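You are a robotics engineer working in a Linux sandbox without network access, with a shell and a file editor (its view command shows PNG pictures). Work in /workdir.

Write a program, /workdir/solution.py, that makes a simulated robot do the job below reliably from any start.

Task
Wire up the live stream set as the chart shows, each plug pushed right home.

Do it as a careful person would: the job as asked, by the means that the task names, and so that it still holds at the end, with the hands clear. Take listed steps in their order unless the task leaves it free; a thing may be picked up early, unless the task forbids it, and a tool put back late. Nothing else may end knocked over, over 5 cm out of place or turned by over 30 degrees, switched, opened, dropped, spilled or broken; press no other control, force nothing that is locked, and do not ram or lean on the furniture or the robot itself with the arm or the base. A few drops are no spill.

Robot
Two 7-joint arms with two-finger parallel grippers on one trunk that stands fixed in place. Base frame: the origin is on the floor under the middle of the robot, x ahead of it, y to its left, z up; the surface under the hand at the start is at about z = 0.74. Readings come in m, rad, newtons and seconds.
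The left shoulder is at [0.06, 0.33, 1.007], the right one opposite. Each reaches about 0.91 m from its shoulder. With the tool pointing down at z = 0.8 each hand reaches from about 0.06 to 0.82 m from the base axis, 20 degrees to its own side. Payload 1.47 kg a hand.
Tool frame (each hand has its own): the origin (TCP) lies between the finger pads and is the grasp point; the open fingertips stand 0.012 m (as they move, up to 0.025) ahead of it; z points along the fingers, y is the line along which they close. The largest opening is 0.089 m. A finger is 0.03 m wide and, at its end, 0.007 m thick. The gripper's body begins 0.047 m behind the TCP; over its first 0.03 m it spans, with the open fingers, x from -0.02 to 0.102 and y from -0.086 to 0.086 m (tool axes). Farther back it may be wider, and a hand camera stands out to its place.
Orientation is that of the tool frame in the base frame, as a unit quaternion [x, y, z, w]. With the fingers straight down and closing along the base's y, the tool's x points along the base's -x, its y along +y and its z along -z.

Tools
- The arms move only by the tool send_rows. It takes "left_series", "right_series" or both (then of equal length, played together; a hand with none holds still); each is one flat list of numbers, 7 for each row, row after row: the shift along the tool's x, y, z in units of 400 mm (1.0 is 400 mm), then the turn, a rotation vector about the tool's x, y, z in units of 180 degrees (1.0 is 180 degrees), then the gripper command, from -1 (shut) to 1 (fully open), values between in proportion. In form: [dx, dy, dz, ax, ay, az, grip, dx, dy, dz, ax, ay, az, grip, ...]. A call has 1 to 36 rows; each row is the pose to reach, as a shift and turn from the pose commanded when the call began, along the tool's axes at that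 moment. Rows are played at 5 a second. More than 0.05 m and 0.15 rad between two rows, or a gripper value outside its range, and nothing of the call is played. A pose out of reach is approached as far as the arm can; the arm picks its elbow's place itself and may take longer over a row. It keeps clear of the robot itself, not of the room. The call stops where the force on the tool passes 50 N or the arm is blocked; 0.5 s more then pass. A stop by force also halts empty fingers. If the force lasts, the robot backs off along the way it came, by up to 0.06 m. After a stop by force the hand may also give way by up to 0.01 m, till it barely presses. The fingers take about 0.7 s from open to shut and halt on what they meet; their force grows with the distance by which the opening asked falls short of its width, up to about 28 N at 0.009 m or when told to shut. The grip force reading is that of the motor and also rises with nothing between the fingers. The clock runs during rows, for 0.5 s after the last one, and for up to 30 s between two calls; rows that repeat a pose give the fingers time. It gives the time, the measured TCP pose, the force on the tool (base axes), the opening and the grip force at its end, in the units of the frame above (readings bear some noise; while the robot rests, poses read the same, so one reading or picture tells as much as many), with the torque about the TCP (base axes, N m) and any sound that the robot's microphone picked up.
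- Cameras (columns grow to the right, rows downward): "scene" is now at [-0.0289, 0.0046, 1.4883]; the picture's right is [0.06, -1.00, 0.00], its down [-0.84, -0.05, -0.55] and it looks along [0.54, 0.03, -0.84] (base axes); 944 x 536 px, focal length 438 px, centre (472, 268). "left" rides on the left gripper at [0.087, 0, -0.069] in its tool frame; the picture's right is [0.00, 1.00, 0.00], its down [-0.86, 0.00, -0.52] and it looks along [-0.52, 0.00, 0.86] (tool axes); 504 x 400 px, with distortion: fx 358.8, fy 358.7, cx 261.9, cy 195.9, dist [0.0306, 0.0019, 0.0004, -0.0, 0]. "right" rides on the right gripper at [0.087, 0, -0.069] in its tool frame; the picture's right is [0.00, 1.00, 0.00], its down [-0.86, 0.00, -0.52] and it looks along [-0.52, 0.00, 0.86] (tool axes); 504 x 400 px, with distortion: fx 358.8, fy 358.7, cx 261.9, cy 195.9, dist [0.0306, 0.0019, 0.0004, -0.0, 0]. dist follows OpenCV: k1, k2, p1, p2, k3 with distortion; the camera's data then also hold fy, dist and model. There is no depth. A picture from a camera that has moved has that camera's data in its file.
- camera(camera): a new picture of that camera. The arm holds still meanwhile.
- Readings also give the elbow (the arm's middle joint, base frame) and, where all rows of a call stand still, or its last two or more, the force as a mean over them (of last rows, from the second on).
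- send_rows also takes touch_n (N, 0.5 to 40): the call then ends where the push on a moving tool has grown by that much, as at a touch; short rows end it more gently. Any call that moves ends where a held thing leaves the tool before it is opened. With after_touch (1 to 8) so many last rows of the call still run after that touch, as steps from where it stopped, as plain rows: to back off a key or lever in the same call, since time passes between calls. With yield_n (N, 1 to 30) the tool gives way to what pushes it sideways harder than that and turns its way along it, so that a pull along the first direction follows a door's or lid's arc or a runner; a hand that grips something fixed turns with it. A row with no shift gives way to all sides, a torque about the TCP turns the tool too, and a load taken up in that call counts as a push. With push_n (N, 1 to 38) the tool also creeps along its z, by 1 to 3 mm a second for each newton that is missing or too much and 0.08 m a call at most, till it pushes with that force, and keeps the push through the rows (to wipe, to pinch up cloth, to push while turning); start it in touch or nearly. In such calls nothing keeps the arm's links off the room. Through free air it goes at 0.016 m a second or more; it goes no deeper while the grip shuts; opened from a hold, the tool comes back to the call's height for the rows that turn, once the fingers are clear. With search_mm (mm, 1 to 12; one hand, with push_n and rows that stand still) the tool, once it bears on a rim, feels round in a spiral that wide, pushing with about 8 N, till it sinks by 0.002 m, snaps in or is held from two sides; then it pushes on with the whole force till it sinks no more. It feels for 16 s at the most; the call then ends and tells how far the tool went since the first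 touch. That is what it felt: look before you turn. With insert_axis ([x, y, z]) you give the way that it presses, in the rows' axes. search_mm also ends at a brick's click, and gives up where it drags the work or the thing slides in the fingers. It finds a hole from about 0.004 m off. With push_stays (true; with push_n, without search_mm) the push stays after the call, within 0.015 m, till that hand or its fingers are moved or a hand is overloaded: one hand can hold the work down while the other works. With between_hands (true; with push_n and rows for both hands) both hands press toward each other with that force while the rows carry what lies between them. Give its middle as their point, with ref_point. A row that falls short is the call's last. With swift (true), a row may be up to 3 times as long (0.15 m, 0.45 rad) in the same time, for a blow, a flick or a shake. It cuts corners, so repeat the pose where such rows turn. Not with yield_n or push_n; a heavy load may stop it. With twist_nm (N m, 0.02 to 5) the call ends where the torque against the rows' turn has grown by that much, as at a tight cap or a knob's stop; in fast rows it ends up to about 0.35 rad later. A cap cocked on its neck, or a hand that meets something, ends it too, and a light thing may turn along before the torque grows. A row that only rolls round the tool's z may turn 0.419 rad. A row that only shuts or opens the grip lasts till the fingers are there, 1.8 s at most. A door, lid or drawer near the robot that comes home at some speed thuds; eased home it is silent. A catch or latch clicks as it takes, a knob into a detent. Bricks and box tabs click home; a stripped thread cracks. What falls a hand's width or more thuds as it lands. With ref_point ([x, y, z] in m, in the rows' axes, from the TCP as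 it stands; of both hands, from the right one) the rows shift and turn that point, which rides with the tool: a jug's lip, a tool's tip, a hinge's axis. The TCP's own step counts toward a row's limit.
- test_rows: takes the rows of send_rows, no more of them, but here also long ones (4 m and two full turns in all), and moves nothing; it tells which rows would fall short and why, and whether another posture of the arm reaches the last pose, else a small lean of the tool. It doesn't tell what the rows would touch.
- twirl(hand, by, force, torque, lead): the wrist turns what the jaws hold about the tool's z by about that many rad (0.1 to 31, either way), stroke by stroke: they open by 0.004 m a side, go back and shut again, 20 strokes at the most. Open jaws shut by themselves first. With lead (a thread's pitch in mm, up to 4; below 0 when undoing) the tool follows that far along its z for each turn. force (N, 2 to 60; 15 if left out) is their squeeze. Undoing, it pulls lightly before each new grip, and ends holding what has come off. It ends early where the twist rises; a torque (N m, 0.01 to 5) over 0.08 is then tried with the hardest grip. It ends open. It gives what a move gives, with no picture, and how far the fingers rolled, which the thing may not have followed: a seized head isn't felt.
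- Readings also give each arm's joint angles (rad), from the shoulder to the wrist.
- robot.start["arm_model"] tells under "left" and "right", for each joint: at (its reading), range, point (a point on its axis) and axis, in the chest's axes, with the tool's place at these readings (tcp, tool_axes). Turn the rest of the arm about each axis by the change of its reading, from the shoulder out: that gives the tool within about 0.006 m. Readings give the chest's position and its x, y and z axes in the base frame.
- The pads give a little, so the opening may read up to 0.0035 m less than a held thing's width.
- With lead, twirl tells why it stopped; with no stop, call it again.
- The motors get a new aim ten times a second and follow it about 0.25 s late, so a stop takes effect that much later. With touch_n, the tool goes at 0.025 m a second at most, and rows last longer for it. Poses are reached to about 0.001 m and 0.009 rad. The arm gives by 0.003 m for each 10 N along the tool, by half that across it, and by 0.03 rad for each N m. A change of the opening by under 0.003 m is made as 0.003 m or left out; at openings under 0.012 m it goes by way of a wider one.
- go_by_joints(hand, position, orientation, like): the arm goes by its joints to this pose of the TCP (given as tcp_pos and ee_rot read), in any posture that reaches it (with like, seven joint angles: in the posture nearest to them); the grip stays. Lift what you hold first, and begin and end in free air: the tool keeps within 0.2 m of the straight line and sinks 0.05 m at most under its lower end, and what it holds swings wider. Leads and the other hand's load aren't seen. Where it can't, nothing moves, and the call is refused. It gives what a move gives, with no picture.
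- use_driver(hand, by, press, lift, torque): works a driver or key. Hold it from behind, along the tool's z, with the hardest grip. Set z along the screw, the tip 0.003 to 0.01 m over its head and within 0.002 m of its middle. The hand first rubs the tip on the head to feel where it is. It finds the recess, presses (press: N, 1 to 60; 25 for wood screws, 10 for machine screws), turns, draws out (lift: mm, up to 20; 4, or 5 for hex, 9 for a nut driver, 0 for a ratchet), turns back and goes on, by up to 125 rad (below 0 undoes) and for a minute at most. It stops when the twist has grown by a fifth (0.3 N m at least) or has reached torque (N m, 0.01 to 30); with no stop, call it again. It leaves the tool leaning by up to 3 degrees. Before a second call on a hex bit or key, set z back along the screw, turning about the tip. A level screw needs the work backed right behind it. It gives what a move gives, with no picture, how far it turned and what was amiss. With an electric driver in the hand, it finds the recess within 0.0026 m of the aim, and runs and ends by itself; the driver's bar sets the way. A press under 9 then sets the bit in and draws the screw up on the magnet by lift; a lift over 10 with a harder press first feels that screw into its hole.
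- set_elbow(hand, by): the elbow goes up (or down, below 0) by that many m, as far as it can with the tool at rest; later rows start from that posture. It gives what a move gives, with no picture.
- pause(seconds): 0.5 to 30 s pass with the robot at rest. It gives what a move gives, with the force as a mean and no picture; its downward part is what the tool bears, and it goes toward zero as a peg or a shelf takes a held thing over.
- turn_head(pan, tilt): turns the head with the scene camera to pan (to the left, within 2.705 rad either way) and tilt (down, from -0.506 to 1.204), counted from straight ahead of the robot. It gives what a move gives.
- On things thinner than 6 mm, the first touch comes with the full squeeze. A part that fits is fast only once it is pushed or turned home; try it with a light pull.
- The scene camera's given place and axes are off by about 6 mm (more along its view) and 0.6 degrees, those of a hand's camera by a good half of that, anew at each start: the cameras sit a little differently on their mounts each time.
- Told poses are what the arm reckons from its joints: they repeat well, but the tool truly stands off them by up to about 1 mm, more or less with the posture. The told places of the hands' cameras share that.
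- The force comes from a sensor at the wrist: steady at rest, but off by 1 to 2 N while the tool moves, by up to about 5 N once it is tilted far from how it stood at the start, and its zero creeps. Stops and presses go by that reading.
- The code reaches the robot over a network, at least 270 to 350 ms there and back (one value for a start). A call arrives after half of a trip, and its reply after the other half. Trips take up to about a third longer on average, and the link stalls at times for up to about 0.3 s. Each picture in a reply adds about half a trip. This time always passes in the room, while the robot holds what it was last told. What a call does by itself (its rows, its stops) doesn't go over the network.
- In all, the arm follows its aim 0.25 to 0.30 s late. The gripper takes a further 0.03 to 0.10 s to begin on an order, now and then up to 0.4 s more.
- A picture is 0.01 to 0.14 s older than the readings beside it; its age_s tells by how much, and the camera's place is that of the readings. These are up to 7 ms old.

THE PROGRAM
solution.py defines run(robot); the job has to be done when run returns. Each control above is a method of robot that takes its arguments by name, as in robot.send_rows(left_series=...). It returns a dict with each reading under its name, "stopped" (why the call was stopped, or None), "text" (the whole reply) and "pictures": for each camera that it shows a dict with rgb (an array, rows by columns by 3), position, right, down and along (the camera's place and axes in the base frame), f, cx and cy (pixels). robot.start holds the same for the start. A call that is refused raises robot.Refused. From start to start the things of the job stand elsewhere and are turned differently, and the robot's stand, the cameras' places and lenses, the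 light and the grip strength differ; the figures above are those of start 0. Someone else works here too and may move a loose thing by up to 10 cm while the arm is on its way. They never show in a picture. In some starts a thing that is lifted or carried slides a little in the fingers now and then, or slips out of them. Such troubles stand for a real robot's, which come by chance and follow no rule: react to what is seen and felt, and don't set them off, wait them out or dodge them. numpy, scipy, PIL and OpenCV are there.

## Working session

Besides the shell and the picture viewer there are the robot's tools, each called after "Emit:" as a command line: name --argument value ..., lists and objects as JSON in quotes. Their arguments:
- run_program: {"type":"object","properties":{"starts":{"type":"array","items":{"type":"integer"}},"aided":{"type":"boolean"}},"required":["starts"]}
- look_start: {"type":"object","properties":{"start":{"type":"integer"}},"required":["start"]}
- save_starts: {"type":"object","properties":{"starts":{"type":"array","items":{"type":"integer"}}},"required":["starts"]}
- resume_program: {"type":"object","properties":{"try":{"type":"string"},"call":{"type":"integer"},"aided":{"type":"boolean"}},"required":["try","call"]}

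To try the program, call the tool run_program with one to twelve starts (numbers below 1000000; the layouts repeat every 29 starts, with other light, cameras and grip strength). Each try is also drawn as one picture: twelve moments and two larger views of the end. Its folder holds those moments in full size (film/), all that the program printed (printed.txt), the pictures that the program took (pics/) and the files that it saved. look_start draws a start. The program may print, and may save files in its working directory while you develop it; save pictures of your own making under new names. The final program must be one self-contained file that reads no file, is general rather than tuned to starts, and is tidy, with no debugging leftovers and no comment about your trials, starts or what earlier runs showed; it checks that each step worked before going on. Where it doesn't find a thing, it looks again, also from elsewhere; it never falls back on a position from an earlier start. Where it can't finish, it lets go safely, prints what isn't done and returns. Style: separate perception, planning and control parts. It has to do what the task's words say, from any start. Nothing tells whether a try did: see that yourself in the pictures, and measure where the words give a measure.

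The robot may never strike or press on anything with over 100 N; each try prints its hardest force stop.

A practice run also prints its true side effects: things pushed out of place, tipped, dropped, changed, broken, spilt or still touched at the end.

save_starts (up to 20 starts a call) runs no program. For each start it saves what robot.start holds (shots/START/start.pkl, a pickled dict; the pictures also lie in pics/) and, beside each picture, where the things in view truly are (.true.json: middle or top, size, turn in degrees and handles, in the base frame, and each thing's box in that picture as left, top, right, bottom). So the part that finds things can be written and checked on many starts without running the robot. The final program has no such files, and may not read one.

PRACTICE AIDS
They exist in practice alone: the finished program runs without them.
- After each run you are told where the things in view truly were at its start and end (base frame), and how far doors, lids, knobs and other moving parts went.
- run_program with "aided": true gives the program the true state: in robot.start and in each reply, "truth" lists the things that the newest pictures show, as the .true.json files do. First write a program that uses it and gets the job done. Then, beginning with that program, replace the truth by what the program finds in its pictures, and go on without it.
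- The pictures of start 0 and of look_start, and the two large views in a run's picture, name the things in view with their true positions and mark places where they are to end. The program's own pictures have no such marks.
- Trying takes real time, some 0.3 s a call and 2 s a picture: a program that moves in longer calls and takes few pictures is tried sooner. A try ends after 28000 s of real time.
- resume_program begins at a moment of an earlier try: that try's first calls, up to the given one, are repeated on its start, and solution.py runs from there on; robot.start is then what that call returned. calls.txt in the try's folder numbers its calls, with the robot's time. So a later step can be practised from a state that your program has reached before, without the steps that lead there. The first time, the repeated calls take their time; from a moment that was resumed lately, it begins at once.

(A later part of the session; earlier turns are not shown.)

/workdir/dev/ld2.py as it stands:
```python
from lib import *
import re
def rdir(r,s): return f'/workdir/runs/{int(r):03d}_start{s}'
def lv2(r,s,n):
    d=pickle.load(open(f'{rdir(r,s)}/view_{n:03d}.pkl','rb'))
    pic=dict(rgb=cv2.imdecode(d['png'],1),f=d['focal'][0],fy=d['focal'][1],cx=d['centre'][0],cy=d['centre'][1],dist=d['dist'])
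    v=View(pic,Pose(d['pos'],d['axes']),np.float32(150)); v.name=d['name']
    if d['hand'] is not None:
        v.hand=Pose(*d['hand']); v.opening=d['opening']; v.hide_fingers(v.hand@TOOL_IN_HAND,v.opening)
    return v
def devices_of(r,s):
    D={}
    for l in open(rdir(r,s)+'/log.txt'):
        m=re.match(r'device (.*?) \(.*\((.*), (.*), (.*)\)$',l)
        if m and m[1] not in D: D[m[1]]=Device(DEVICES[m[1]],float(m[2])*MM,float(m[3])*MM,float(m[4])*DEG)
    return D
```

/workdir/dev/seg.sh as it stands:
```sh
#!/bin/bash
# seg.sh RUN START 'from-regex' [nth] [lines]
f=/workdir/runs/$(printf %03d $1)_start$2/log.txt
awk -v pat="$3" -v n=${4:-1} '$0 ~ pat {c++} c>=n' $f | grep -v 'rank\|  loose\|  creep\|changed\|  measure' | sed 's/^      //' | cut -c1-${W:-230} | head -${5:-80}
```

```bash
cd /workdir; W=210 dev/seg.sh 21 16 'NEXT green lead to phone dock' 1 100 | grep -v '^view'
```

```text
NEXT green lead to phone dock AUDIO
. r 502.4 [547.4, 44.6, 864.3] [-0.5, 0.1, 0.5] err [1.4, 0.6, 3.3] 0.7 F [-0.3, 0.1, 0.3] w 88.8 J [0.1, 0.7, 0.7, 1.5, -0.5, 1.1, -2.2] 
. r 505.1 [615.8, 90.2, 850.6] [0.1, 0.1, -0.1] err [-0.2, 0.2, -0.4] 0.2 F [-0.1, 0.3, -0.1] w 88.8 J [0.4, 1.1, 0.6, 0.9, -0.6, 1.3, -2.3] 
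. r 507.7 [616.2, 0.0, 850.9] [0.2, -0.5, -0.1] err [0.2, -0.0, -0.1] 0.5 F [-0.3, 0.4, 0.4] w 88.8 J [0.1, 0.8, 0.7, 1.3, -0.5, 1.2, -2.3] 
  examined mini jack [583.1, 44.2, 746.0] 19.0 rough off [0.9, -0.2, 0.0]
test right [714.0, -53.8, 794.1] [6.0, 0.0, -11.2] every row is in reach
  grasp green lead to phone dock AUDIO right firm cost 1.0 open 22.0 angles [19.0, 0.0, 0.0] hold [20.0, 0.0, -20.5] place None
. r 511.7 [577.0, 42.2, 791.6] [18.8, 0.1, 0.0] err [-0.1, 0.1, 0.1] 0.3 F [-0.2, 0.4, 0.2] w 21.6 J [0.1, 0.9, 0.7, 1.4, -0.6, 1.0, -2.5] 
. r 514.1 [576.8, 41.6, 766.3] [19.3, 0.1, 0.0] err [-0.5, -0.4, -0.2] 0.4 F [0.1, 0.3, 0.2] w 21.6 J [0.1, 0.9, 0.7, 1.4, -0.6, 1.0, -2.5] 
. r 516.0 [576.8, 41.6, 766.8] [19.3, 0.1, 0.0] err [-0.5, -0.4, 0.3] 0.4 F [-0.0, 0.5, 0.5] w 12.0 J [0.1, 0.9, 0.7, 1.4, -0.6, 1.0, -2.5] 
  width 12.0 z 0.3
  held 0.55 [0.3, 0.2, -0.0] [-0.0, 0.3, 0.1]
. r 520.5 [678.5, -111.9, 847.2] [6.1, -0.1, 0.1] err [1.0, 0.1, 0.2] 0.3 F [-0.2, 0.4, -0.1] w 12.0 J [-0.1, 0.9, 0.7, 1.3, -0.5, 1.2, -2.6] 
  sight (728.9, -80.3, 6.0) (729.6, -79.9, 8.0)
  held 0.57 [-0.6, -0.0, -0.0] [0.0, 2.1, 0.0]
. r 523.7 [685.8, -62.4, 794.7] [8.1, -0.7, 0.1] err [-0.5, -0.4, 0.0] 0.4 F [-0.3, 0.3, 0.1] w 12.0 J [0.1, 1.0, 0.6, 1.1, -0.6, 1.1, -2.6] 
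  held 0.57 [-0.1, -0.1, -0.0] [-0.0, 1.0, 0.1]
  touch [0.0, 0.0] depth 2.7 at [-11.3, 0.8, -0.3]
. r 532.0 [701.5, -59.4, 794.5] [8.0, 0.2, 0.1] err [-2.3, 0.8, -0.1] 0.6 F [-5.3, 1.8, 2.0] w 12.0 J [0.1, 1.1, 0.6, 1.0, -0.5, 1.2, -2.7] 
  gap fit 0.0 [-5.1, 0.0, 0.0] [0.0, 0.0, 0.0]
  watch creep [-0.9, 8.5] (728.8, -71.5, 8.0) felt 5.1 seen None snap False
. r 533.6 [701.5, -59.4, 794.5] [7.8, 0.1, 0.7] err [0.0, 0.0, 0.0] 0.6 F [1.1, 3.1, -0.6] w 12.0 J [0.1, 1.1, 0.6, 1.0, -0.5, 1.2, -2.7] 
test right [714.1, -56.7, 793.4] [7.8, -0.3, 20.2] every row is in reach
test left [752.9, -9.3, 817.4] [90.0, 55.0, -0.0] every row is in reach
  hold green lead to phone dock AUDIO left roll 0.45 spot [31.0, 47.0] z [0.   0.82 0.57] cam [-0.   -0.57  0.82] room 20.2
. r 536.8 [702.7, -68.5, 792.2] [7.7, 0.2, 26.1] err [-0.1, -0.2, -0.0] 0.3 F [0.9, 1.4, -2.3] w 12.0 J [-0.2, 1.1, 0.8, 1.2, -0.3, 1.0, -2.9] 
. l 541.0 [652.9, 60.6, 890.4] [90.5, 54.9, 0.4] err [1.6, -0.0, -1.3] 0.3 F [-0.2, 0.4, 0.4] w 0.0 J [2.5, -1.1, -1.9, 1.7, -0.1, 0.7, -1.4] 
. l 547.2 [753.5, -9.2, 853.1] [90.5, 54.9, 0.4] err [-0.5, -0.6, 0.4] 0.3 F [-0.4, 0.2, 0.5] w 0.0 J [3.0, -1.4, -2.1, 0.9, -0.1, 1.0, -1.4] 
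  steady touch True [0.2, 0.5, -1.6]
. l 551.3 [753.8, -7.1, 828.6] [89.7, 55.1, -0.1] err [-2.3, -0.6, 3.3] 0.5 F [-2.9, 1.8, 5.3] w 0.0 J [3.0, -1.4, -2.1, 0.8, -0.1, 0.9, -1.5] 
. l 552.8 [754.2, -4.5, 824.9] [89.7, 55.3, -0.3] err [-3.4, -1.3, 5.5] 0.7 F [-4.3, 1.5, 6.8] w 0.0 J [3.0, -1.4, -2.1, 0.8, -0.1, 0.9, -1.5] 
. l 554.2 [755.3, -2.5, 822.0] [89.6, 55.4, -0.4] err [-5.6, -2.6, 7.2] 0.8 F [-6.3, 4.9, 11.5] w 0.0 J [3.0, -1.5, -2.1, 0.8, -0.1, 0.9, -1.5] 
. l 556.1 [755.3, -2.5, 822.1] [89.4, 55.6, -0.3] err [-0.1, -0.0, 0.1] 0.3 F [0.2, 0.6, 1.2] w 0.0 J [3.0, -1.5, -2.1, 0.8, -0.1, 1.0, -1.5] 
. l 557.6 [755.4, -2.8, 842.3] [89.2, 55.6, -0.6] err [-0.4, -0.1, -0.1] 0.3 F [-0.6, 0.6, 0.4] w 0.0 J [3.0, -1.4, -2.0, 0.8, -0.1, 1.0, -1.5] 
. l 563.1 [299.6, 499.9, 977.9] [64.9, 0.2, -0.3] err [-0.3, 0.3, -2.1] 0.4 F [0.1, 0.3, 0.6] w 0.0 J [0.6, -1.1, -0.8, 2.5, -0.7, 1.6, -1.9] 
. l 566.0 [298.7, 499.8, 978.0] [65.0, 0.2, -0.4] err [-0.5, 0.8, 0.1] 0.1 F [0.0, 0.4, 0.5] w 88.8 J [0.6, -1.1, -0.8, 2.5, -0.7, 1.6, -1.9] 
. r 568.1 [701.1, -59.5, 794.6] [7.7, 0.3, 0.4] err [-0.4, -0.0, 0.1] 0.4 F [-1.0, 0.8, 0.4] w 12.0 J [0.1, 1.1, 0.6, 1.0, -0.5, 1.2, -2.7] 
. r 573.7 [704.9, -58.1, 795.0] [7.8, 0.6, 0.3] err [-1.9, 1.3, 0.4] 0.4 F [-4.4, 2.5, 1.0] w 12.0 J [0.1, 1.1, 0.5, 0.9, -0.5, 1.2, -2.7] 
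  gap fit 0.0 [-3.7, 0.0, 0.0] [0.0, 0.0, 0.0]
  watch creep [1.1, 9.5] (730.7, -70.4, 8.0) felt 3.7 seen None snap False
. r 579.9 [709.0, -57.1, 794.4] [7.8, 0.5, 0.4] err [-1.8, 0.4, -0.5] 0.5 F [-4.4, 1.1, -0.3] w 12.0 J [0.2, 1.1, 0.5, 0.9, -0.5, 1.2, -2.7] 
  gap fit 0.0 [-3.5, -0.0, 0.0] [0.0, 0.0, 0.0]
  watch creep [4.9, 10.7] (734.6, -69.2, 8.0) felt 3.5 seen None snap False
. r 586.1 [714.0, -57.8, 794.2] [7.9, 0.5, 0.0] err [-0.9, -0.9, -0.5] 0.3 F [-2.7, 0.9, -1.7] w 12.0 J [0.3, 1.1, 0.3, 0.8, -0.3, 1.2, -2.8] 
  gap fit 0.0 [1.4, 0.0, 0.0] [0.0, 0.0, 0.0]
  watch creep False None felt -1.4 seen None snap False
. r 590.6 [717.1, -54.8, 793.8] [7.8, 0.4, -7.7] err [-2.0, 2.1, -0.4] 7.8 F [-2.5, 1.8, -1.5] w 12.0 J [0.4, 1.3, 0.1, 0.5, -0.2, 1.4, -2.8] [('right hand out of reach, approached as far as the arm can', 'row 
  gap fit 0.0 [4.9, 0.0, 0.0] [0.0, 0.0, 0.0]
  watch creep False None felt -4.9 seen None snap False
. r 592.4 [717.1, -54.8, 793.8] [7.8, 0.4, -7.7] err [0.0, 0.0, 0.0] 0.0 F [-2.5, 1.6, -1.2] w 12.0 J [0.4, 1.3, 0.1, 0.5, -0.2, 1.4, -2.8] 
. r 594.1 [718.9, -54.3, 793.8] [7.7, -0.0, -7.9] err [1.9, 0.2, 0.0] 0.5 F [0.0, 0.1, -0.3] w 23.6 J [0.4, 1.3, 0.1, 0.4, -0.2, 1.4, -2.8] 
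. r 595.4 [716.7, -55.0, 820.2] [7.7, 0.1, -7.9] err [-0.2, 3.4, -26.6] 0.4 F [-0.4, 0.3, -0.5] w 23.6 J [0.4, 1.3, 0.1, 0.4, -0.2, 1.5, -2.8] [('right hand out of reach, approached as far as the arm can', 'row
. r 597.3 [701.7, -49.8, 847.2] [8.3, 0.1, 0.0] err [0.2, -0.2, 0.2] 0.3 F [-0.3, 0.3, 0.2] w 88.8 J [0.4, 1.0, -0.1, 0.9, 0.0, 1.3, -2.9] 
inspect green lead to phone dock AUDIO (734.6, -69.2, 8.0) None
. r 599.7 [686.3, -11.3, 846.9] [7.9, -0.3, -0.0] err [0.3, 0.1, -0.1] 0.4 F [-0.2, 0.1, 0.0] w 88.8 J [0.5, 1.0, -0.0, 0.9, 0.0, 1.3, -2.8] 
inspect green lead to phone dock AUDIO (734.6, -69.2, 8.0) (743.4, -77.4, 5.7)
  gap fit 0.71 [-4.5, -1.2, -0.0] [0.1, 2.3, 0.7]
test right [728.7, -50.8, 793.6] [5.7, 0.0, -11.2] right hand would fall short: row 2 (row 2: the arm is stretched; short by 0.004 m and 0.157 rad; no clear posture reaches the last pose from here; it does with
test right [725.2, -51.2, 793.4] [7.2, -7.8, -11.3] every row is in reach
. r 603.9 [712.5, -56.7, 818.9] [5.6, -7.8, 0.1] err [-0.7, -0.4, 0.2] 0.2 F [-0.1, 0.3, 0.1] w 24.0 J [0.4, 0.9, -0.1, 1.2, 0.0, 0.9, -2.8] 
. r 606.2 [714.0, -55.5, 793.5] [5.6, -7.8, 0.1] err [0.9, 0.6, -0.4] 0.2 F [0.1, 0.2, 0.3] w 24.0 J [0.4, 0.9, -0.1, 1.2, 0.0, 0.9, -2.8] 
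. r 608.0 [713.7, -56.3, 793.5] [5.5, -7.8, -0.0] err [0.5, -0.1, -0.3] 0.3 F [-1.0, -1.6, 0.1] w 12.0 J [0.4, 0.9, -0.1, 1.2, 0.0, 0.9, -2.8] 
  width 12.0 z -0.3
. r 614.2 [718.6, -53.1, 793.5] [6.0, -7.6, 0.3] err [-3.0, 5.1, 0.2] 0.6 F [-6.2, 1.8, 2.0] w 12.0 J [0.4, 1.0, -0.0, 1.1, -0.0, 0.9, -2.8] 
  gap fit 0.42 [-2.3, -1.3, -0.0] [-0.0, 1.3, -0.0]
  watch creep [1.9, 3.8] (745.3, -73.6, 5.7) felt 1.2 seen 2.3 snap False
. r 616.0 [718.7, -53.0, 793.5] [5.7, -7.5, 0.3] err [0.1, 0.1, -0.0] 0.3 F [-0.5, -0.8, 0.2] w 12.0 J [0.4, 1.0, -0.0, 1.1, -0.0, 0.9, -2.8] 
test right [728.2, -58.0, 792.5] [2.9, -7.5, 20.4] every row is in reach
test left [765.6, -6.8, 813.8] [137.3, 67.7, 25.5] every row is in reach
  hold green lead to phone dock AUDIO left roll 0.45 spot [35.7, 48.5] z [-0.32  0.88  0.34] cam [ 0.28 -0.26  0.93] room 26.9
. r 619.1 [719.5, -60.8, 791.4] [2.4, -6.6, 25.9] err [0.0, 0.7, -0.5] 0.4 F [-0.1, -0.8, 0.7] w 12.0 J [-0.0, 1.0, 0.5, 1.3, 0.1, 0.7, -3.0] 
. l 623.4 [665.9, 63.4, 886.7] [137.0, 67.4, 25.2] err [1.9, -0.7, -0.6] 0.4 F [-0.6, 0.2, 0.5] w 0.0 J [2.3, -1.3, -1.8, 2.0, 0.2, 0.1, -1.4] 
. l 629.3 [765.7, -6.1, 849.9] [137.1, 68.1, 25.4] err [-0.9, -0.1, 1.0] 0.3 F [-0.8, 0.1, 0.4] w 0.0 J [2.8, -1.4, -2.0, 1.3, 0.2, 0.3, -1.4] 
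  steady touch True [0.3, 0.3, 2.6]
. l 633.2 [766.1, -6.6, 830.9] [135.9, 67.6, 24.1] err [-5.2, 0.6, 1.6] 0.6 F [-6.4, 0.5, 1.9] w 0.0 J [2.8, -1.5, -2.0, 1.3, 0.1, 0.3, -1.4] 
. l 634.7 [766.5, -6.8, 829.3] [134.9, 66.9, 22.7] err [-9.4, 1.3, 2.9] 1.4 F [-11.0, 3.5, 5.8] w 0.0 J [2.8, -1.4, -2.0, 1.3, 0.1, 0.3, -1.4] 
. l 636.1 [766.9, -6.8, 829.1] [134.6, 66.9, 22.2] err [-14.1, 0.8, 4.1] 1.6 F [-13.4, 3.7, 7.8] w 0.0 J [2.8, -1.4, -2.0, 1.3, 0.1, 0.3, -1.4] 
. l 637.6 [767.1, -6.8, 829.4] [133.8, 67.2, 21.5] err [-18.5, 0.9, 4.5] 1.6 F [-24.2, 5.5, 7.8] w 0.0 J [2.8, -1.4, -2.0, 1.3, 0.1, 0.3, -1.4] 
. l 638.9 [767.6, -6.6, 829.4] [133.4, 67.3, 21.2] err [-19.2, -1.1, 6.2] 1.6 F [-25.5, 1.8, 7.3] w 0.0 J [2.8, -1.4, -2.0, 1.3, 0.1, 0.3, -1.4] 
. l 640.0 [768.1, -6.3, 829.3] [133.6, 67.3, 21.2] err [-19.3, -0.9, 7.6] 1.7 F [-26.1, 5.5, 13.1] w 0.0 J [2.8, -1.4, -2.0, 1.3, 0.1, 0.3, -1.4] 
. l 641.0 [768.4, -6.3, 829.3] [133.4, 67.2, 21.1] err [-19.7, -1.6, 6.2] 1.8 F [-24.7, -1.7, 3.5] w 0.0 J [2.8, -1.4, -2.0, 1.3, 0.1, 0.3, -1.4] 
. l 642.3 [769.5, -6.3, 829.5] [134.2, 67.2, 21.9] err [-20.5, -0.2, 8.6] 1.5 F [-27.2, 5.8, 11.7] w 0.0 J [2.8, -1.5, -2.0, 1.3, 0.1, 0.3, -1.4] 
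. r 644.4 [721.5, -59.0, 791.8] [2.9, -6.3, 22.6] err [-6.2, 4.7, -1.2] 3.7 F [-3.9, -1.2, 3.1] w 12.0 J [-0.1, 1.0, 0.6, 1.3, -0.1, 0.8, -2.9] [('stopped', 'stopped in row 7 (left hand): the force on the tool 
. r 645.5 [721.5, -59.0, 791.8] [2.9, -6.3, 22.6] err [0.0, 0.0, 0.0] 0.0 F [-4.0, -1.0, 2.8] w 12.0 J [-0.1, 1.0, 0.6, 1.3, -0.1, 0.8, -2.9] 
. l 648.0 [774.5, -4.3, 850.7] [131.6, 66.0, 18.5] err [-20.3, -2.3, 7.7] 1.9 F [-0.7, -0.2, 0.7] w 0.0 J [2.8, -1.4, -2.0, 1.3, 0.1, 0.3, -1.4] 
```

```bash
cd /workdir; W=130 dev/seg.sh 21 16 'NEXT green lead to phone dock' 1 100 | grep  '^view\|watch\|sight\|inspect\|touch'; cat dev/vv.py; sed -n '/^def front_creep/,/^def /p' src/p2_devices.py
```

```text
view 68 right
view 69 right
view 70 right
view 71 right
view 72 right
  sight (728.9, -80.3, 6.0) (729.6, -79.9, 8.0)
view 73 right
  touch [0.0, 0.0] depth 2.7 at [-11.3, 0.8, -0.3]
view 74 right
  watch creep [-0.9, 8.5] (728.8, -71.5, 8.0) felt 5.1 seen None snap False
  steady touch True [0.2, 0.5, -1.6]
view 75 right
  watch creep [1.1, 9.5] (730.7, -70.4, 8.0) felt 3.7 seen None snap False
view 76 right
  watch creep [4.9, 10.7] (734.6, -69.2, 8.0) felt 3.5 seen None snap False
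view 77 right
  watch creep False None felt -1.4 seen None snap False
view 78 right
  watch creep False None felt -4.9 seen None snap False
view 79 right
inspect green lead to phone dock AUDIO (734.6, -69.2, 8.0) None
view 80 right
inspect green lead to phone dock AUDIO (734.6, -69.2, 8.0) (743.4, -77.4, 5.7)
view 81 right
view 82 right
  watch creep [1.9, 3.8] (745.3, -73.6, 5.7) felt 1.2 seen 2.3 snap False
  steady touch True [0.3, 0.3, 2.6]
from ld2 import *
r=sys.argv[1]; ims=[]
for n in sys.argv[2:]:
    v=lv2(r,*map(int,n.split(":"))); im=show(v); im=np.ascontiguousarray(im[130:410,220:724] if v.name=='scene' else im[::-1,::-1]); cv2.putText(im,n,(5,20),0,0.7,(0,0,255),2); ims.append(im)
mont(ims,'../v/b.png',min(3,len(ims)),1.0)
def front_creep(before, now, device, label):
    """How far a socket has moved over the table between two near views, or None if that can't be seen."""
    step, spare, offset = 0.5 * MM, 24, device.kind.socket(label).offset
    half = device.kind.width / 2 + 2 * MM
    columns = np.arange(max(-half, offset - 0.06) / step - spare, min(half, offset + 0.06) / step + spare)
    rows = np.arange(FRONT_TOP / step + spare, -spare, -1)
    points = device.front_point(*np.meshgrid(columns * step, rows * step))
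    inner = points[spare:-spare, spare:-spare]
    known = cv2.erode(bare(before, inner), np.ones((5, 5)))
    if known.mean() < 0.05:
        return None
    score = partial_likeness(now.sample(detail(now.grey, 6), points), cv2.erode(bare(now, points), np.ones((5, 5))),
                             before.sample(detail(before.grey, 6), inner), known)
    shift = best_shift(score, 0.5)
    trace("  creep", round(float(score.max()), 2), round(float(known.mean()), 2))
    if shift is None:
        return None
    middle = inner[known > 0].mean(axis=0)
    seen = middle + step * (shift[0] * heading(device.yaw - np.pi / 2) - shift[1] * UP)
    return now.at_height(seen, middle[2]) - middle


def has_moved(before, now, device):
```

```bash
cd /workdir; cat src/p2_devices.py
```

```text
# =============================================================================
# Perception: devices
# =============================================================================

DRAWING_STEP = 0.25 * MM
DRAWING_HEIGHTS = (74 * MM, -6 * MM)
SEARCH_YAWS = np.arange(-30, 31, 10) * DEG


@lru_cache(maxsize=None)
def lettering(text, bold):
    sheet = Image.new("L", (60 * len(text) + 40, 100))
    ImageDraw.Draw(sheet).text((10, 5), text, fill=255, font=ImageFont.load_default(64), stroke_width=2 * bold)
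    return np.asarray(sheet.crop(sheet.getbbox()), np.float32) / 255


def front_grid(kind, step, margin):
    """Places on a drawing of a device's front: to the right of its middle, and above the table."""
    count = int((kind.width / 2 + margin) / step)
    return np.meshgrid(np.arange(-count, count + 1) * step, np.arange(*DRAWING_HEIGHTS, -step))


@lru_cache(maxsize=None)
def front_drawing(kind, step, blur, margin):
    """How a device's front looks, in colours relative to the table top."""
    right, height = front_grid(kind, DRAWING_STEP, margin)
    colour = np.array(kind.colour)
    ink = 0.8 if colour.max() < 0.4 else 0.2
    drawing = np.ones(right.shape + (3,)) * colour

    def paint(cover, shade):
        drawing[:] += cover[..., None] * (shade - drawing)

    def write(text, bold, middle, level, size):
        letters = lettering(text, bold)
        column = ((right - middle) / (size[0] * MM) + 0.5) * letters.shape[1] - 0.5
        row = ((level - height) / (size[1] * MM) + 0.5) * letters.shape[0] - 0.5
        paint(map_coordinates(letters, [row, column], order=1), ink)

    paint(height > FRONT_TOP, 1.2 * colour)
    paint((height < FRONT_BOTTOM) | (abs(right) > kind.width / 2 - 1 * MM), 0.7)
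    write(kind.name.upper(), False, 0.0, NAME_HEIGHT, (kind.name_width_mm, 7.8))
    for socket in kind.sockets:
        across, up = abs(right - socket.offset), abs(height - SOCKET_HEIGHT)
        half = np.array([socket.kind.pin_width, socket.kind.pin_height]) / 2 + HOLE_MARGIN
        write(socket.label, True, socket.offset, LABEL_HEIGHT, socket.label_size)
        paint((across < PLATE_SIZE[0] / 2) & (up < PLATE_SIZE[1] / 2), 0.78 if min(colour) > 0.8 else 0.88)
        paint(np.hypot(across, up) < half[0] if socket.kind.is_round else (across < half[0]) & (up < half[1]), 0.12)
    drawing = cv2.GaussianBlur(drawing.astype(np.float32), (0, 0), blur / DRAWING_STEP)
    wanted_right, wanted_height = front_grid(kind, step, margin)
    pixels = np.stack([wanted_right - right[0, 0], height[0, 0] - wanted_height], axis=-1) / DRAWING_STEP
    return cv2.remap(drawing, pixels.astype(np.float32), None, cv2.INTER_LINEAR, borderMode=cv2.BORDER_REPLICATE)


def detail(image, scale):
    """An image less its slow shading."""
    return image - cv2.GaussianBlur(image, (0, 0), scale)


def likeness(image, pattern):
    """Correlation with a pattern at each place, marked down where the image is much fainter than the pattern."""
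    rows, columns = pattern.shape
    pattern = pattern - pattern.mean()
    product = cv2.matchTemplate(image, pattern, cv2.TM_CCORR) / pattern.size
    power = cv2.boxFilter(image * image, -1, (columns, rows), anchor=(0, 0))[:len(product), :product.shape[1]]
    return product / (pattern.std() * np.sqrt(power + 0.1 * pattern.var()))


def search_front(view, kind, middle, reach, yaws, step):
    """The best matches (score, device) for a front within reach (ahead, sideways) of a place."""
    image = view.rgb
    pixel = np.linalg.norm(np.r_[middle, TABLE_Z] - view.pose.pos) / view.focal[0]
    drawing = front_drawing(kind, step, round(max(0.9 * pixel, 0.6 * step), 4), -3 * MM)
    if step > 1.5 * pixel:
        image = cv2.GaussianBlur(image, (0, 0), 0.5 * step / pixel)
    tint, pattern = drawing.mean(axis=(0, 1)), detail(drawing.mean(axis=2), 8 * MM / step)
    spare = int(16 * MM / step)
    count = int((reach[1] + kind.width / 2) / step)
    right, height = np.meshgrid(np.arange(-count, count + 1) * step,
                                DRAWING_HEIGHTS[0] - np.arange(-spare, len(drawing) + spare) * step)
    rows, columns = drawing.shape[:2]
    matches = []
    for yaw in yaws:
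        depth_reach = reach[0] + reach[1] * abs(np.sin(yaw))
        for ahead in np.arange(-depth_reach, depth_reach + 0.01, 0.02):
            plane = Device(kind, *(middle + ahead * heading(yaw)[:2]), yaw)
            strip = view.sample(image, plane.front_point(right, height))
            score = likeness(detail(strip.mean(axis=2), 8 * MM / step), pattern)
            seen = cv2.boxFilter(strip, -1, (columns, rows), anchor=(0, 0))[:score.shape[0], :score.shape[1]]
            ratio = np.log((seen + 0.02) / (tint + 0.02))
            score -= 3 * ratio.std(axis=2) + 0.5 * np.maximum(abs(ratio.mean(axis=2)) - 0.25, 0)
            row, column = np.unravel_index(score.argmax(), score.shape)
            point = plane.front_point(right[0, column + columns // 2], SOCKET_HEIGHT + (spare - row) * step)
            x, y, _ = view.at_height(point, TABLE_Z + SOCKET_HEIGHT)
            if abs(x - middle[0]) < reach[0] + 0.02:
                matches.append((float(score[row, column]), Device(kind, x, y, yaw)))
    matches.sort(key=lambda match: -match[0])
    distinct = []
    for score, device in matches:
        if all(np.hypot(device.x - other.x, device.y - other.y) > 0.04 for _, other in distinct):
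            distinct.append((score, device))
    return distinct[:3]


def find_devices(view):
    """The rough poses of the devices that a view of the whole table shows, by name."""
    choices = [[match for match in search_front(view, kind, np.array([0.64, 0.0]), (0.16, 0.62), SEARCH_YAWS, 2.5 * MM)
                if match[0] > 0.15] + [(0.0, None)] for kind in DEVICES.values()]

    def merit(matches):
        found = [device for _, device in matches if device]
        overlap = any(np.hypot(a.x - b.x, a.y - b.y) < 0.4 * (a.kind.width + b.kind.width)
                      for a, b in permutations(found, 2))
        return -1.0 if overlap else sum(score for score, _ in matches)
    return {device.kind.name: device for _, device in max(product(*choices), key=merit) if device}


def scene_correction(view, rough, exact):
    """The change to a camera's pose that makes it see the devices where they were measured."""
    seen, true = (np.array([devices[name].front_point(0.0, SOCKET_HEIGHT) for name in rough])
                  for devices in (rough, exact))
    return robust_fit(lambda trial: (view.project(true, view.pose.nudged(trial)) - view.project(seen)).ravel(),
                      np.zeros(6), np.r_[[6 * MM] * 3, [0.6 * DEG] * 3], noise=1.0)


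@dataclass(frozen=True)
class Mark:
    """A patch of a front that can be matched; its precision (across, up) is in mm."""
    name: str
    place: tuple
    half_size: tuple
    precision: tuple
    mix: tuple = (1.0, 1.0, 1.0)


def front_marks(kind):
    marks = []
    for socket in kind.sockets:
        marks.append(Mark(socket.label, (socket.offset, SOCKET_HEIGHT),
                          (socket.kind.pin_width / 2 + 3.5 * MM, 6.5 * MM), (0.1, 0.12)))
        marks.append(Mark("label " + socket.label, (socket.offset, LABEL_HEIGHT),
                          (socket.label_size[0] / 2 * MM + 2 * MM, 7 * MM), (0.5, 0.3)))
    quarter = kind.name_width_mm / 4 * MM
    hue = tuple(np.subtract(kind.colour, np.mean(kind.colour)))
    for side in (-1, 1):
        marks.append(Mark(f"name {side}", (side * quarter, NAME_HEIGHT), (quarter + 1 * MM, 5.5 * MM), (2.0, 0.25)))
        if np.linalg.norm(hue) > 0.1:
            marks.append(Mark(f"corner {side}", (side * (kind.width / 2 - 3 * MM), FRONT_BOTTOM + 3 * MM),
                              (8 * MM, 8 * MM), (1.0, 0.5), hue))
    return marks


def partial_likeness(image, seen, pattern, known):
    """Correlation with a pattern at each place, over the pixels that both show; 0 where too few do."""
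    image, pattern = image - image.mean(), pattern - pattern[known > 0].mean()

    def total(values, weights):
        return cv2.matchTemplate(values * seen, weights * known, cv2.TM_CCORR)
    count = total(1, 1) + 1e-6
    image_mean, pattern_mean = total(image, 1) / count, total(1, pattern) / count
    image_power = total(image ** 2, 1) / count - image_mean ** 2
    pattern_power = total(1, pattern ** 2) / count - pattern_mean ** 2
    product = total(image, pattern) / count - image_mean * pattern_mean
    enough = (count > 0.35 * known.sum()) & (pattern_power > 0.5 * pattern[known > 0].var())
    return enough * product / np.sqrt(np.maximum(image_power * pattern_power, 1e-14))


def best_shift(score, least):
    """How far (across, down) from the middle of a map its peak is, or None if that is weak or at the rim."""
    row, column = np.unravel_index(score.argmax(), score.shape)
    rows, columns = score.shape
    if score[row, column] < least or not (0 < row < rows - 1 and 0 < column < columns - 1):
        return None
    return np.array([column - columns // 2 + peak_offset(score[row, column - 1:column + 2]),
                     row - rows // 2 + peak_offset(score[row - 1:row + 2, column])])


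def bare(view, points):
    """1 at the points that neither a finger nor a lead hides, else 0."""
    unhidden = cv2.erode(view.unhidden * (view.any_lead() < 0.45), np.ones((3, 3)))
    return np.floor(view.sample(unhidden, points) + 0.01)


def match_marks(view, device, reach):
    """Where the marks of a front are really seen: (mark, a point on its sight line)."""
    step = 0.5 * MM
    pixel = np.linalg.norm(device.front_point(0.0, SOCKET_HEIGHT) - view.pose.pos) / view.focal[0]
    drawing = front_drawing(device.kind, step, round(max(1.1 * pixel, 0.4 * MM), 4), 6 * MM)
    right, height = front_grid(device.kind, step, 6 * MM)
    spare = int(reach / step)
    found = []
    for mark in front_marks(device.kind):
        columns = np.flatnonzero(abs(right[0] - mark.place[0]) <= mark.half_size[0])
        rows = np.flatnonzero(abs(height[:, 0] - mark.place[1]) <= mark.half_size[1])
        points = device.front_point(*np.meshgrid(
            right[0, columns[0]] + np.arange(-spare, len(columns) + spare) * step,
            height[rows[0], 0] - np.arange(-spare, len(rows) + spare) * step))
        mix = np.float32(mark.mix)
        pattern = drawing[np.ix_(rows, columns)] @ mix
        shift = best_shift(partial_likeness(view.sample(view.rgb, points) @ mix, bare(view, points),
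                                            pattern, np.ones_like(pattern)), 0.6)
        if shift is not None:
            found.append((mark, device.front_point(*(mark.place + shift * step * [1, -1]))))
    return found


def peak_offset(values):
    bend = values[0] - 2 * values[1] + values[2]
    return float(0.5 * (values[0] - values[2]) / bend) if bend < -1e-9 else 0.0


def refine_front(view, device, reaches=(8 * MM, 4 * MM, 2.5 * MM), yaw_spread=8 * DEG):
    """The exact pose of a front from a near view, and the names of the marks that agree with it.

    The device is None when too little of the front is recognised.
    """
    first = np.array([device.x, device.y, device.yaw])
    for reach in reaches:
        found = match_marks(view, device, reach)
        if len(found) < 2:
            return None, set()
        rays = np.array([point for _, point in found]) - view.pose.pos
        places = np.array([mark.place for mark, _ in found])
        precision = np.array([mark.precision for mark, _ in found])

        def misses(trial):
            plane = Pose(np.r_[trial[:2], TABLE_Z], turn(trial[2]))
            eye, ray = plane.to_inner(view.pose.pos), rays @ plane.axes
            hits = eye - ray * eye[0] / ray[:, :1]
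            return (hits[:, 1:] * [-1, 1] - places) / MM

        pose = np.array([device.x, device.y, device.yaw])
        for slack in (reach / MM / 4, 0.0):
            pose = robust_fit(lambda trial: (misses(trial) / (precision + slack)).ravel(), pose,
                              np.array([0.02, 0.02, yaw_spread]), noise=1.0, expected=first)
        device = Device(device.kind, *pose)
    agreeing = {mark.name for (mark, _), miss in zip(found, abs(misses(pose)) - 2 * precision) if miss.max() < 0.6}
    return (device, agreeing) if len(agreeing) >= 2 else (None, set())


def measure_device(view, expected, reach):
    """The exact pose of a device that a near view shows within reach of where it is expected, or None."""
    device, marks = refine_front(view, expected)
    if len(marks) < 3:
        matches = search_front(view, expected.kind, np.array([expected.x, expected.y]), (reach, reach),
                               expected.yaw + SEARCH_YAWS[1:-1] * 0.7, 1.5 * MM)
        if matches and matches[0][0] > 0.15:
            device, marks = refine_front(view, matches[0][1])
    return device if len(marks) >= 3 else None


def front_creep(before, now, device, label):
    """How far a socket has moved over the table between two near views, or None if that can't be seen."""
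    step, spare, offset = 0.5 * MM, 24, device.kind.socket(label).offset
    half = device.kind.width / 2 + 2 * MM
    columns = np.arange(max(-half, offset - 0.06) / step - spare, min(half, offset + 0.06) / step + spare)
    rows = np.arange(FRONT_TOP / step + spare, -spare, -1)
    points = device.front_point(*np.meshgrid(columns * step, rows * step))
    inner = points[spare:-spare, spare:-spare]
    known = cv2.erode(bare(before, inner), np.ones((5, 5)))
    if known.mean() < 0.05:
        return None
    score = partial_likeness(now.sample(detail(now.grey, 6), points), cv2.erode(bare(now, points), np.ones((5, 5))),
                             before.sample(detail(before.grey, 6), inner), known)
    shift = best_shift(score, 0.5)
    trace("  creep", round(float(score.max()), 2), round(float(known.mean()), 2))
    if shift is None:
        return None
    middle = inner[known > 0].mean(axis=0)
    seen = middle + step * (shift[0] * heading(device.yaw - np.pi / 2) - shift[1] * UP)
    return now.at_height(seen, middle[2]) - middle


def has_moved(before, now, device):
    """Whether two views from the same place differ over much of a device."""
    points = device.frame.to_outer(np.vstack([box_points(box.T, [count] * 3)
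                                              for box, count in zip(device.boxes, (7, 4, 4))]))
    change = abs(cv2.GaussianBlur(now.rgb - before.rgb, (0, 0), 2.5)).max(axis=2)
    share = np.mean(read_pixels(change, now.project(points)) > 0.15)
    trace("  changed", device.kind.name, round(share, 2))
    return share > 0.15
```

```bash
cd /workdir/dev; python3 vv.py 21 16:72 16:73 16:74 16:76 16:79 16:80
```

```text
(no output)
```

View /workdir/v/b.png

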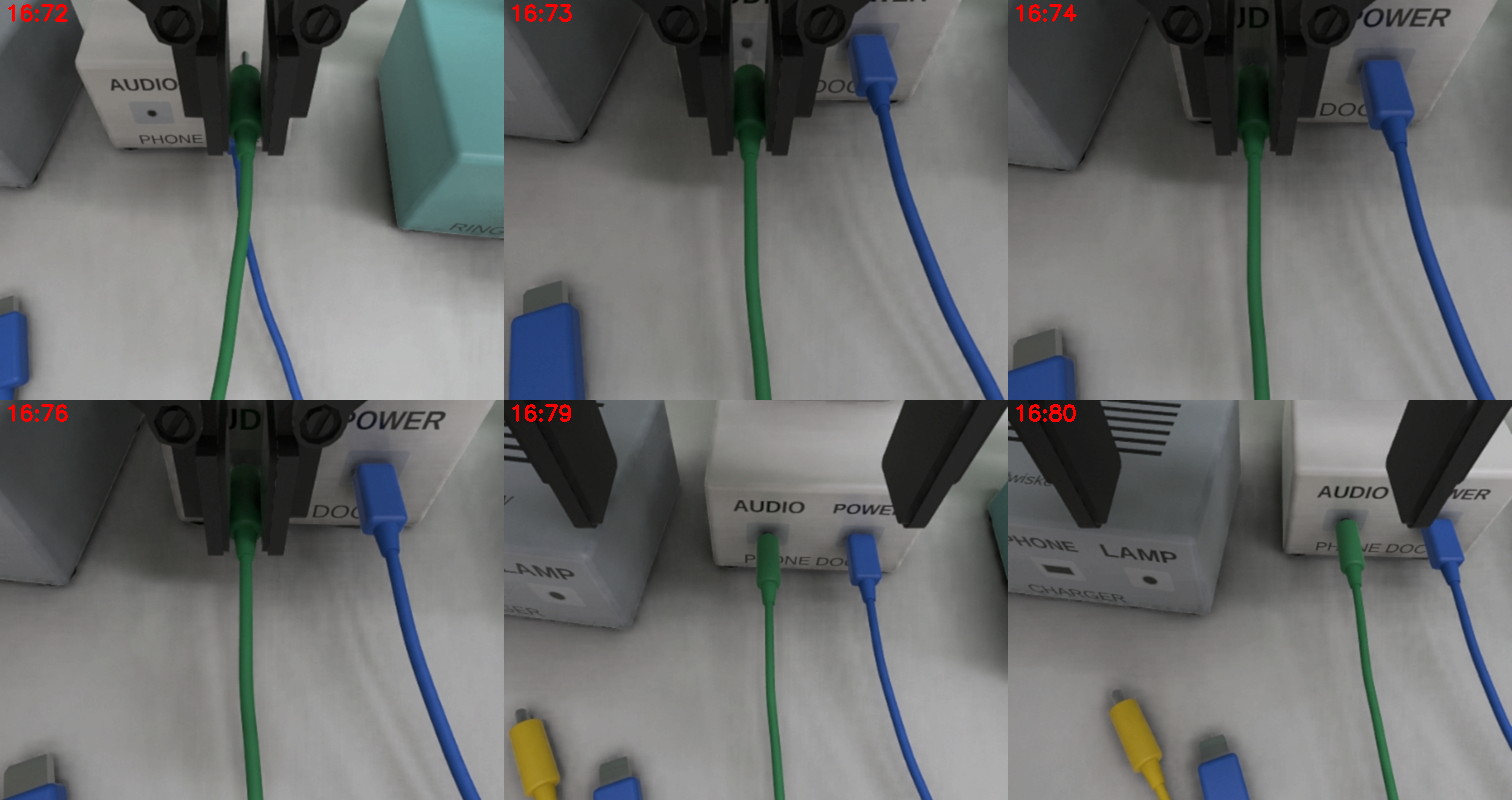

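```bash
cd /workdir; W=260 dev/seg.sh 21 34 'NEXT green lead to mixer' 1 130 | grep -v '^view\|gap fit\|held' | awk '/^test/{n++; if(n>12 && n%10) next} 1' | head -90
```

```text
NEXT green lead to mixer LIVE
. l 225.0 [584.2, 36.8, 860.3] [0.2, -0.1, 0.1] err [0.2, 0.8, -0.7] 0.3 F [0.0, -0.2, 0.5] w 89.0 J [-0.1, 0.7, 0.8, 1.6, -0.5, 1.1, -2.3] 
. l 227.5 [652.2, 83.0, 850.7] [0.0, 0.3, 0.0] err [0.2, 0.0, -0.3] 0.3 F [-0.0, -0.2, 0.3] w 89.0 J [-0.1, 0.8, 0.7, 1.3, -0.6, 1.2, -2.5] 
. l 229.9 [651.4, -6.9, 850.8] [-0.3, -0.1, 0.0] err [-0.6, 0.1, -0.2] 0.4 F [-0.3, -0.1, 0.3] w 89.0 J [0.2, 1.0, 0.7, 1.1, -0.6, 1.3, -2.4] 
  examined mini jack [619.5, 38.0, 746.0] -32.2 rough off [2.5, -2.0, -0.0]
test left [710.3, 119.0, 794.1] [10.3, -0.0, -11.2] every row is in reach
  grasp green lead to mixer LIVE left firm cost 1.0 open 22.0 angles [-32.2, 0.0, 0.0] hold [20.0, 0.0, -20.5] place None
. l 234.2 [613.9, 41.1, 791.7] [-32.2, -0.1, 0.1] err [-0.0, -0.3, 0.2] 0.2 F [0.1, -0.3, 0.3] w 22.1 J [-0.1, 0.9, 0.8, 1.5, -0.7, 1.0, -2.8] 
. l 236.5 [614.3, 41.6, 766.5] [-32.2, -0.1, 0.1] err [0.1, 0.3, 0.0] 0.2 F [0.2, -0.2, 0.4] w 21.8 J [-0.1, 0.9, 0.7, 1.5, -0.7, 1.0, -2.8] 
. l 238.1 [614.3, 41.5, 766.5] [-32.2, -0.1, 0.1] err [0.1, 0.2, 0.0] 0.2 F [0.2, -0.3, 0.5] w 12.2 J [-0.1, 0.9, 0.7, 1.5, -0.7, 1.0, -2.8] 
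  width 12.2 z 0.0
. l 241.8 [661.5, 157.3, 847.1] [10.6, 0.0, -0.2] err [0.5, 0.1, 0.1] 0.3 F [-0.2, -0.4, 0.1] w 12.2 J [-0.2, 0.8, 0.7, 1.5, -0.5, 1.1, -2.4] 
  sight (711.1, 182.2, 10.3) (711.3, 182.0, 8.9)
. l 244.9 [681.7, 110.9, 793.8] [8.9, -0.2, 0.2] err [-0.6, 0.2, -0.7] 0.3 F [-0.3, -0.4, 0.1] w 12.2 J [-0.1, 1.0, 0.6, 1.3, -0.6, 1.1, -2.4] 
  touch [0.0, 0.0] depth 6.4 at [-7.6, 0.4, 0.3]
. l 252.9 [700.7, 112.1, 794.5] [9.1, 0.2, -0.4] err [-5.5, -3.3, 0.2] 0.5 F [-7.3, 0.1, 3.6] w 12.2 J [-0.0, 1.0, 0.6, 1.1, -0.5, 1.1, -2.4] 
  watch creep [2.4, -1.5] (713.8, 180.5, 8.9) felt 3.9 seen 3.6 snap False
. l 254.8 [700.6, 111.9, 794.4] [9.2, -0.1, -0.1] err [-0.1, -0.2, -0.1] 0.4 F [4.2, -1.5, -1.0] w 12.2 J [-0.0, 1.0, 0.6, 1.2, -0.5, 1.1, -2.4] 
test left [710.8, 124.2, 791.4] [9.1, 0.1, -31.4] every row is in reach
test left [711.3, 120.6, 793.2] [9.1, 0.0, -19.9] every row is in reach
test left [712.1, 115.7, 794.4] [9.1, -0.0, -5.6] every row is in reach
. l 262.0 [705.2, 111.8, 794.0] [8.8, 0.4, -0.4] err [-4.1, -2.5, -0.2] 0.3 F [-4.8, -2.6, 1.3] w 12.2 J [-0.0, 1.0, 0.6, 1.1, -0.5, 1.2, -2.4] 
  watch creep [5.1, -2.3] (716.4, 179.7, 8.9) felt 2.0 seen 2.6 snap False
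. l 268.1 [709.5, 112.5, 793.6] [9.3, 0.6, -0.1] err [-3.5, -1.6, -1.0] 0.6 F [-4.7, -2.8, 0.2] w 12.2 J [0.0, 1.1, 0.6, 1.1, -0.5, 1.2, -2.4] 
  watch creep [9.2, -2.0] (720.5, 180.0, 8.9) felt 1.9 seen 2.5 snap False
. l 274.2 [713.7, 113.6, 793.4] [8.9, 0.2, 0.0] err [-3.0, -0.5, -1.2] 0.5 F [-3.3, -1.3, -0.4] w 12.2 J [0.0, 1.1, 0.6, 1.0, -0.5, 1.2, -2.4] 
  watch creep [13.5, -1.1] (724.9, 180.9, 8.9) felt 1.9 seen 2.5 snap False
. l 280.3 [718.4, 115.0, 793.3] [9.2, 0.3, -0.3] err [-2.8, -0.5, -1.2] 0.2 F [-3.5, -2.2, -0.6] w 12.2 J [0.0, 1.1, 0.6, 1.0, -0.5, 1.2, -2.4] 
  watch creep False (726.8, 182.6, 11.0) felt 1.6 seen 2.9 snap False
. l 282.1 [718.4, 114.9, 793.3] [9.4, 0.3, -0.3] err [-0.0, -0.1, -0.0] 0.2 F [1.6, -1.8, -0.7] w 12.2 J [0.0, 1.1, 0.6, 1.0, -0.5, 1.2, -2.4] 
. l 283.7 [716.3, 114.1, 793.4] [8.9, 0.1, -0.3] err [-2.2, -0.6, 0.1] 0.3 F [0.3, -0.7, 0.5] w 24.3 J [0.0, 1.1, 0.6, 1.0, -0.5, 1.2, -2.4] 
. l 285.1 [716.8, 113.8, 846.6] [8.9, 0.1, -0.3] err [-1.8, -0.9, -0.4] 0.3 F [0.3, -0.6, 0.3] w 24.3 J [0.0, 1.0, 0.6, 1.0, -0.5, 1.3, -2.5] 
. l 287.4 [710.0, 112.5, 846.7] [11.1, 0.1, 0.2] err [0.1, 0.4, -0.3] 0.3 F [0.2, -0.4, 0.2] w 88.3 J [0.0, 1.0, 0.6, 1.0, -0.5, 1.3, -2.4] 
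inspect green lead to mixer LIVE (726.8, 182.6, 11.0) (726.3, 182.8, 12.8)
test left [728.4, 119.6, 793.6] [12.8, 0.0, -11.2] left hand would fall short: row 1 (row 1: the arm is stretched; short by 0.009 m and 0.035 rad; another posture of the arm reaches the last pose)
test left [725.0, 118.8, 793.4] [14.4, -7.8, -11.3] every row is in reach
. l 291.1 [713.6, 111.9, 819.2] [12.7, -8.1, -0.1] err [0.2, -0.3, 0.4] 0.2 F [0.4, -0.5, 0.5] w 24.3 J [-0.0, 0.9, 0.6, 1.3, -0.6, 1.0, -2.3] 
. l 293.3 [712.7, 112.1, 793.0] [12.7, -8.1, 0.0] err [-0.8, 0.1, -0.7] 0.2 F [0.1, -0.6, 0.5] w 24.3 J [-0.0, 0.9, 0.5, 1.3, -0.6, 1.0, -2.3] 
. l 294.9 [712.9, 112.0, 793.6] [12.7, -8.1, -0.1] err [-0.5, -0.1, -0.1] 0.2 F [0.3, -0.7, 0.8] w 12.2 J [-0.0, 0.9, 0.5, 1.3, -0.6, 1.0, -2.3] 
  width 12.2 z -0.2
. l 301.0 [719.4, 111.7, 793.4] [12.4, -7.8, -0.2] err [-3.8, -3.4, 0.1] 0.5 F [-5.9, -3.1, 1.3] w 12.2 J [0.0, 1.0, 0.5, 1.2, -0.6, 1.0, -2.3] 
  watch creep [3.3, -2.1] (729.7, 180.7, 12.8) felt 1.9 seen 1.3 snap False
. l 302.7 [719.5, 111.6, 793.4] [12.5, -7.8, -0.1] err [0.1, -0.1, -0.0] 0.2 F [-1.0, -1.0, 0.6] w 12.2 J [0.0, 1.0, 0.5, 1.2, -0.6, 1.0, -2.3] 
test left [726.9, 122.9, 790.9] [17.0, -6.8, -31.6] every row is in reach
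test left [727.7, 119.4, 792.6] [15.6, -7.5, -20.1] every row is in reach
test left [728.8, 114.8, 793.7] [13.6, -8.0, -5.6] every row is in reach
. l 309.8 [722.0, 111.2, 793.5] [12.4, -7.5, -0.1] err [-3.3, -2.2, 0.6] 0.3 F [-4.1, -1.6, 2.1] w 12.2 J [0.0, 1.0, 0.5, 1.2, -0.6, 1.0, -2.3] 
  watch creep [5.2, -3.0] (731.5, 179.8, 12.8) felt 1.2 seen -0.4 snap False
. l 315.9 [725.7, 112.5, 792.8] [12.8, -7.5, -0.1] err [-2.5, -1.7, -0.6] 0.5 F [-4.3, -2.7, 1.1] w 12.2 J [0.0, 1.0, 0.5, 1.2, -0.6, 1.0, -2.3] 
  watch creep False (735.2, 182.1, 14.3) felt 3.1 seen 2.9 snap False
. l 322.0 [729.8, 114.7, 792.5] [12.9, -7.4, 0.1] err [-1.8, -0.2, -1.0] 0.7 F [-2.7, -2.6, 0.6] w 12.2 J [0.0, 1.0, 0.5, 1.1, -0.6, 1.0, -2.3] 
  watch creep False (738.8, 184.1, 15.3) felt 3.7 seen 3.5 snap False
. l 323.7 [729.9, 114.5, 792.5] [13.0, -7.4, 0.4] err [0.1, -0.2, -0.0] 0.4 F [-1.7, -2.6, 0.3] w 12.2 J [0.0, 1.0, 0.5, 1.1, -0.6, 1.0, -2.3] 
. l 325.3 [729.9, 114.6, 792.6] [13.0, -7.4, 0.4] err [0.1, -0.1, 0.1] 0.4 F [0.3, -0.4, 0.4] w 24.3 J [0.0, 1.0, 0.5, 1.1, -0.6, 1.0, -2.3] 
. l 326.7 [729.3, 114.5, 846.9] [12.9, -7.3, 0.4] err [-0.5, -0.1, -0.0] 0.4 F [0.4, -0.5, 0.3] w 24.3 J [0.0, 0.9, 0.5, 1.1, -0.6, 1.1, -2.3] 
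. l 328.9 [727.7, 112.8, 846.9] [15.5, 0.0, -0.2] err [0.5, 0.1, -0.1] 0.3 F [0.3, -0.3, 0.4] w 89.0 J [0.1, 1.1, 0.5, 0.8, -0.5, 1.3, -2.4] 
inspect green lead to mixer LIVE (738.8, 184.1, 15.3) (738.4, 184.0, 15.9)
test left [743.9, 120.9, 793.6] [15.9, 0.0, -11.2] left hand would fall short: row 1, 2 (row 1: the arm is stretched; short by 0.029 m and 0.105 rad; another posture of the arm reaches the last pose)
test left [740.6, 119.9, 793.4] [17.5, -7.8, -11.3] every row is in reach
. l 332.7 [729.3, 112.6, 818.6] [15.9, -8.0, 0.0] err [-0.6, -0.1, -0.1] 0.0 F [0.4, -0.4, 0.6] w 24.0 J [0.0, 1.0, 0.5, 1.1, -0.6, 1.0, -2.3] 
. l 334.9 [730.0, 113.1, 793.7] [15.9, -8.0, 0.0] err [0.2, 0.2, -0.1] 0.0 F [0.4, -0.5, 0.6] w 24.0 J [0.0, 1.0, 0.5, 1.2, -0.6, 1.0, -2.3] 
. l 336.5 [730.2, 113.0, 794.4] [15.9, -8.0, -0.1] err [0.5, 0.0, 0.6] 0.1 F [0.4, -0.9, 0.8] w 12.2 J [0.0, 1.0, 0.5, 1.2, -0.6, 1.0, -2.3] 
  width 12.2 z 0.6
. l 342.6 [736.8, 112.7, 794.0] [15.5, -7.6, -0.3] err [-2.9, -3.5, 0.6] 0.7 F [-5.7, -3.4, 2.8] w 12.2 J [0.1, 1.0, 0.5, 1.1, -0.6, 1.0, -2.3] 
  watch creep [4.4, -2.1] (742.9, 181.8, 15.9) felt 1.5 seen 1.6 snap False
. l 344.2 [736.9, 112.7, 794.1] [15.4, -7.5, -0.2] err [0.1, -0.0, 0.1] 0.2 F [-2.6, -0.3, 2.1] w 12.2 J [0.1, 1.0, 0.5, 1.1, -0.6, 1.0, -2.3] 
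test left [743.3, 124.0, 790.9] [20.1, -6.8, -31.6] every row is in reach
. l 351.1 [740.3, 113.4, 794.2] [15.6, -7.1, -0.6] err [-1.5, -1.5, 0.1] 0.6 F [-4.3, -3.0, 1.2] w 12.2 J [0.1, 1.1, 0.5, 1.1, -0.6, 1.0, -2.3] 
  watch creep False (745.7, 182.7, 17.4) felt 2.7 seen 3.0 snap False
. l 357.3 [744.5, 115.1, 794.0] [15.6, -7.4, -0.6] err [-0.8, -0.6, -0.2] 0.3 F [-2.6, -3.0, 1.0] w 12.2 J [0.1, 1.1, 0.5, 1.0, -0.6, 1.0, -2.3] 
  watch creep False (749.1, 184.7, 18.3) felt 3.0 seen 2.9 snap False
. l 363.5 [749.3, 117.5, 794.0] [15.8, -7.5, -0.1] err [-0.4, 0.4, -0.3] 0.4 F [-3.4, -2.2, 1.2] w 12.2 J [0.1, 1.1, 0.5, 1.0, -0.6, 1.1, -2.3] 
  watch creep False (752.3, 186.6, 18.8) felt 1.9 seen 2.7 snap False
. l 365.0 [749.4, 117.5, 794.1] [15.9, -7.3, 0.1] err [0.1, -0.0, 0.1] 0.3 F [-3.1, -2.4, 1.0] w 12.2 J [0.1, 1.1, 0.5, 1.0, -0.6, 1.1, -2.3] 
. l 366.6 [749.9, 117.6, 794.7] [15.8, -7.6, -0.4] err [0.7, -0.1, 0.6] 0.3 F [0.3, -0.5, 0.4] w 24.0 J [0.1, 1.1, 0.5, 1.0, -0.6, 1.1, -2.3] 
. l 368.1 [749.5, 117.7, 847.2] [15.8, -7.6, -0.4] err [0.3, 0.1, 0.2] 0.3 F [0.2, -0.5, 0.4] w 24.0 J [0.1, 1.0, 0.5, 0.9, -0.6, 1.2, -2.3] 
. l 370.5 [745.1, 114.5, 847.1] [18.6, -0.0, 0.2] err [-0.1, 0.1, 0.1] 0.3 F [0.3, -0.5, 0.5] w 88.3 J [0.2, 1.3, 0.5, 0.4, -0.5, 1.5, -2.4] 
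inspect green lead to mixer LIVE (752.3, 186.6, 18.8) (752.1, 186.7, 19.4)
. l 374.8 [746.0, 114.5, 817.8] [19.7, -14.7, -0.2] err [-0.1, -0.1, -0.3] 0.5 F [0.5, -0.5, 0.6] w 23.7 J [0.1, 0.9, 0.4, 1.2, -0.6, 0.9, -2.1] 
. l 377.0 [746.8, 114.2, 793.7] [19.2, -15.3, 0.1] err [0.8, -0.6, 0.4] 0.4 F [0.3, -0.5, 0.4] w 23.7 J [0.1, 1.0, 0.4, 1.2, -0.6, 0.9, -2.1] 
. l 378.6 [746.7, 114.4, 793.4] [19.0, -15.3, 0.1] err [0.7, -0.4, 0.1] 0.4 F [0.2, -0.6, 0.5] w 12.2 J [0.1, 1.0, 0.4, 1.2, -0.6, 0.9, -2.1] 
  width 12.2 z 0.3
```

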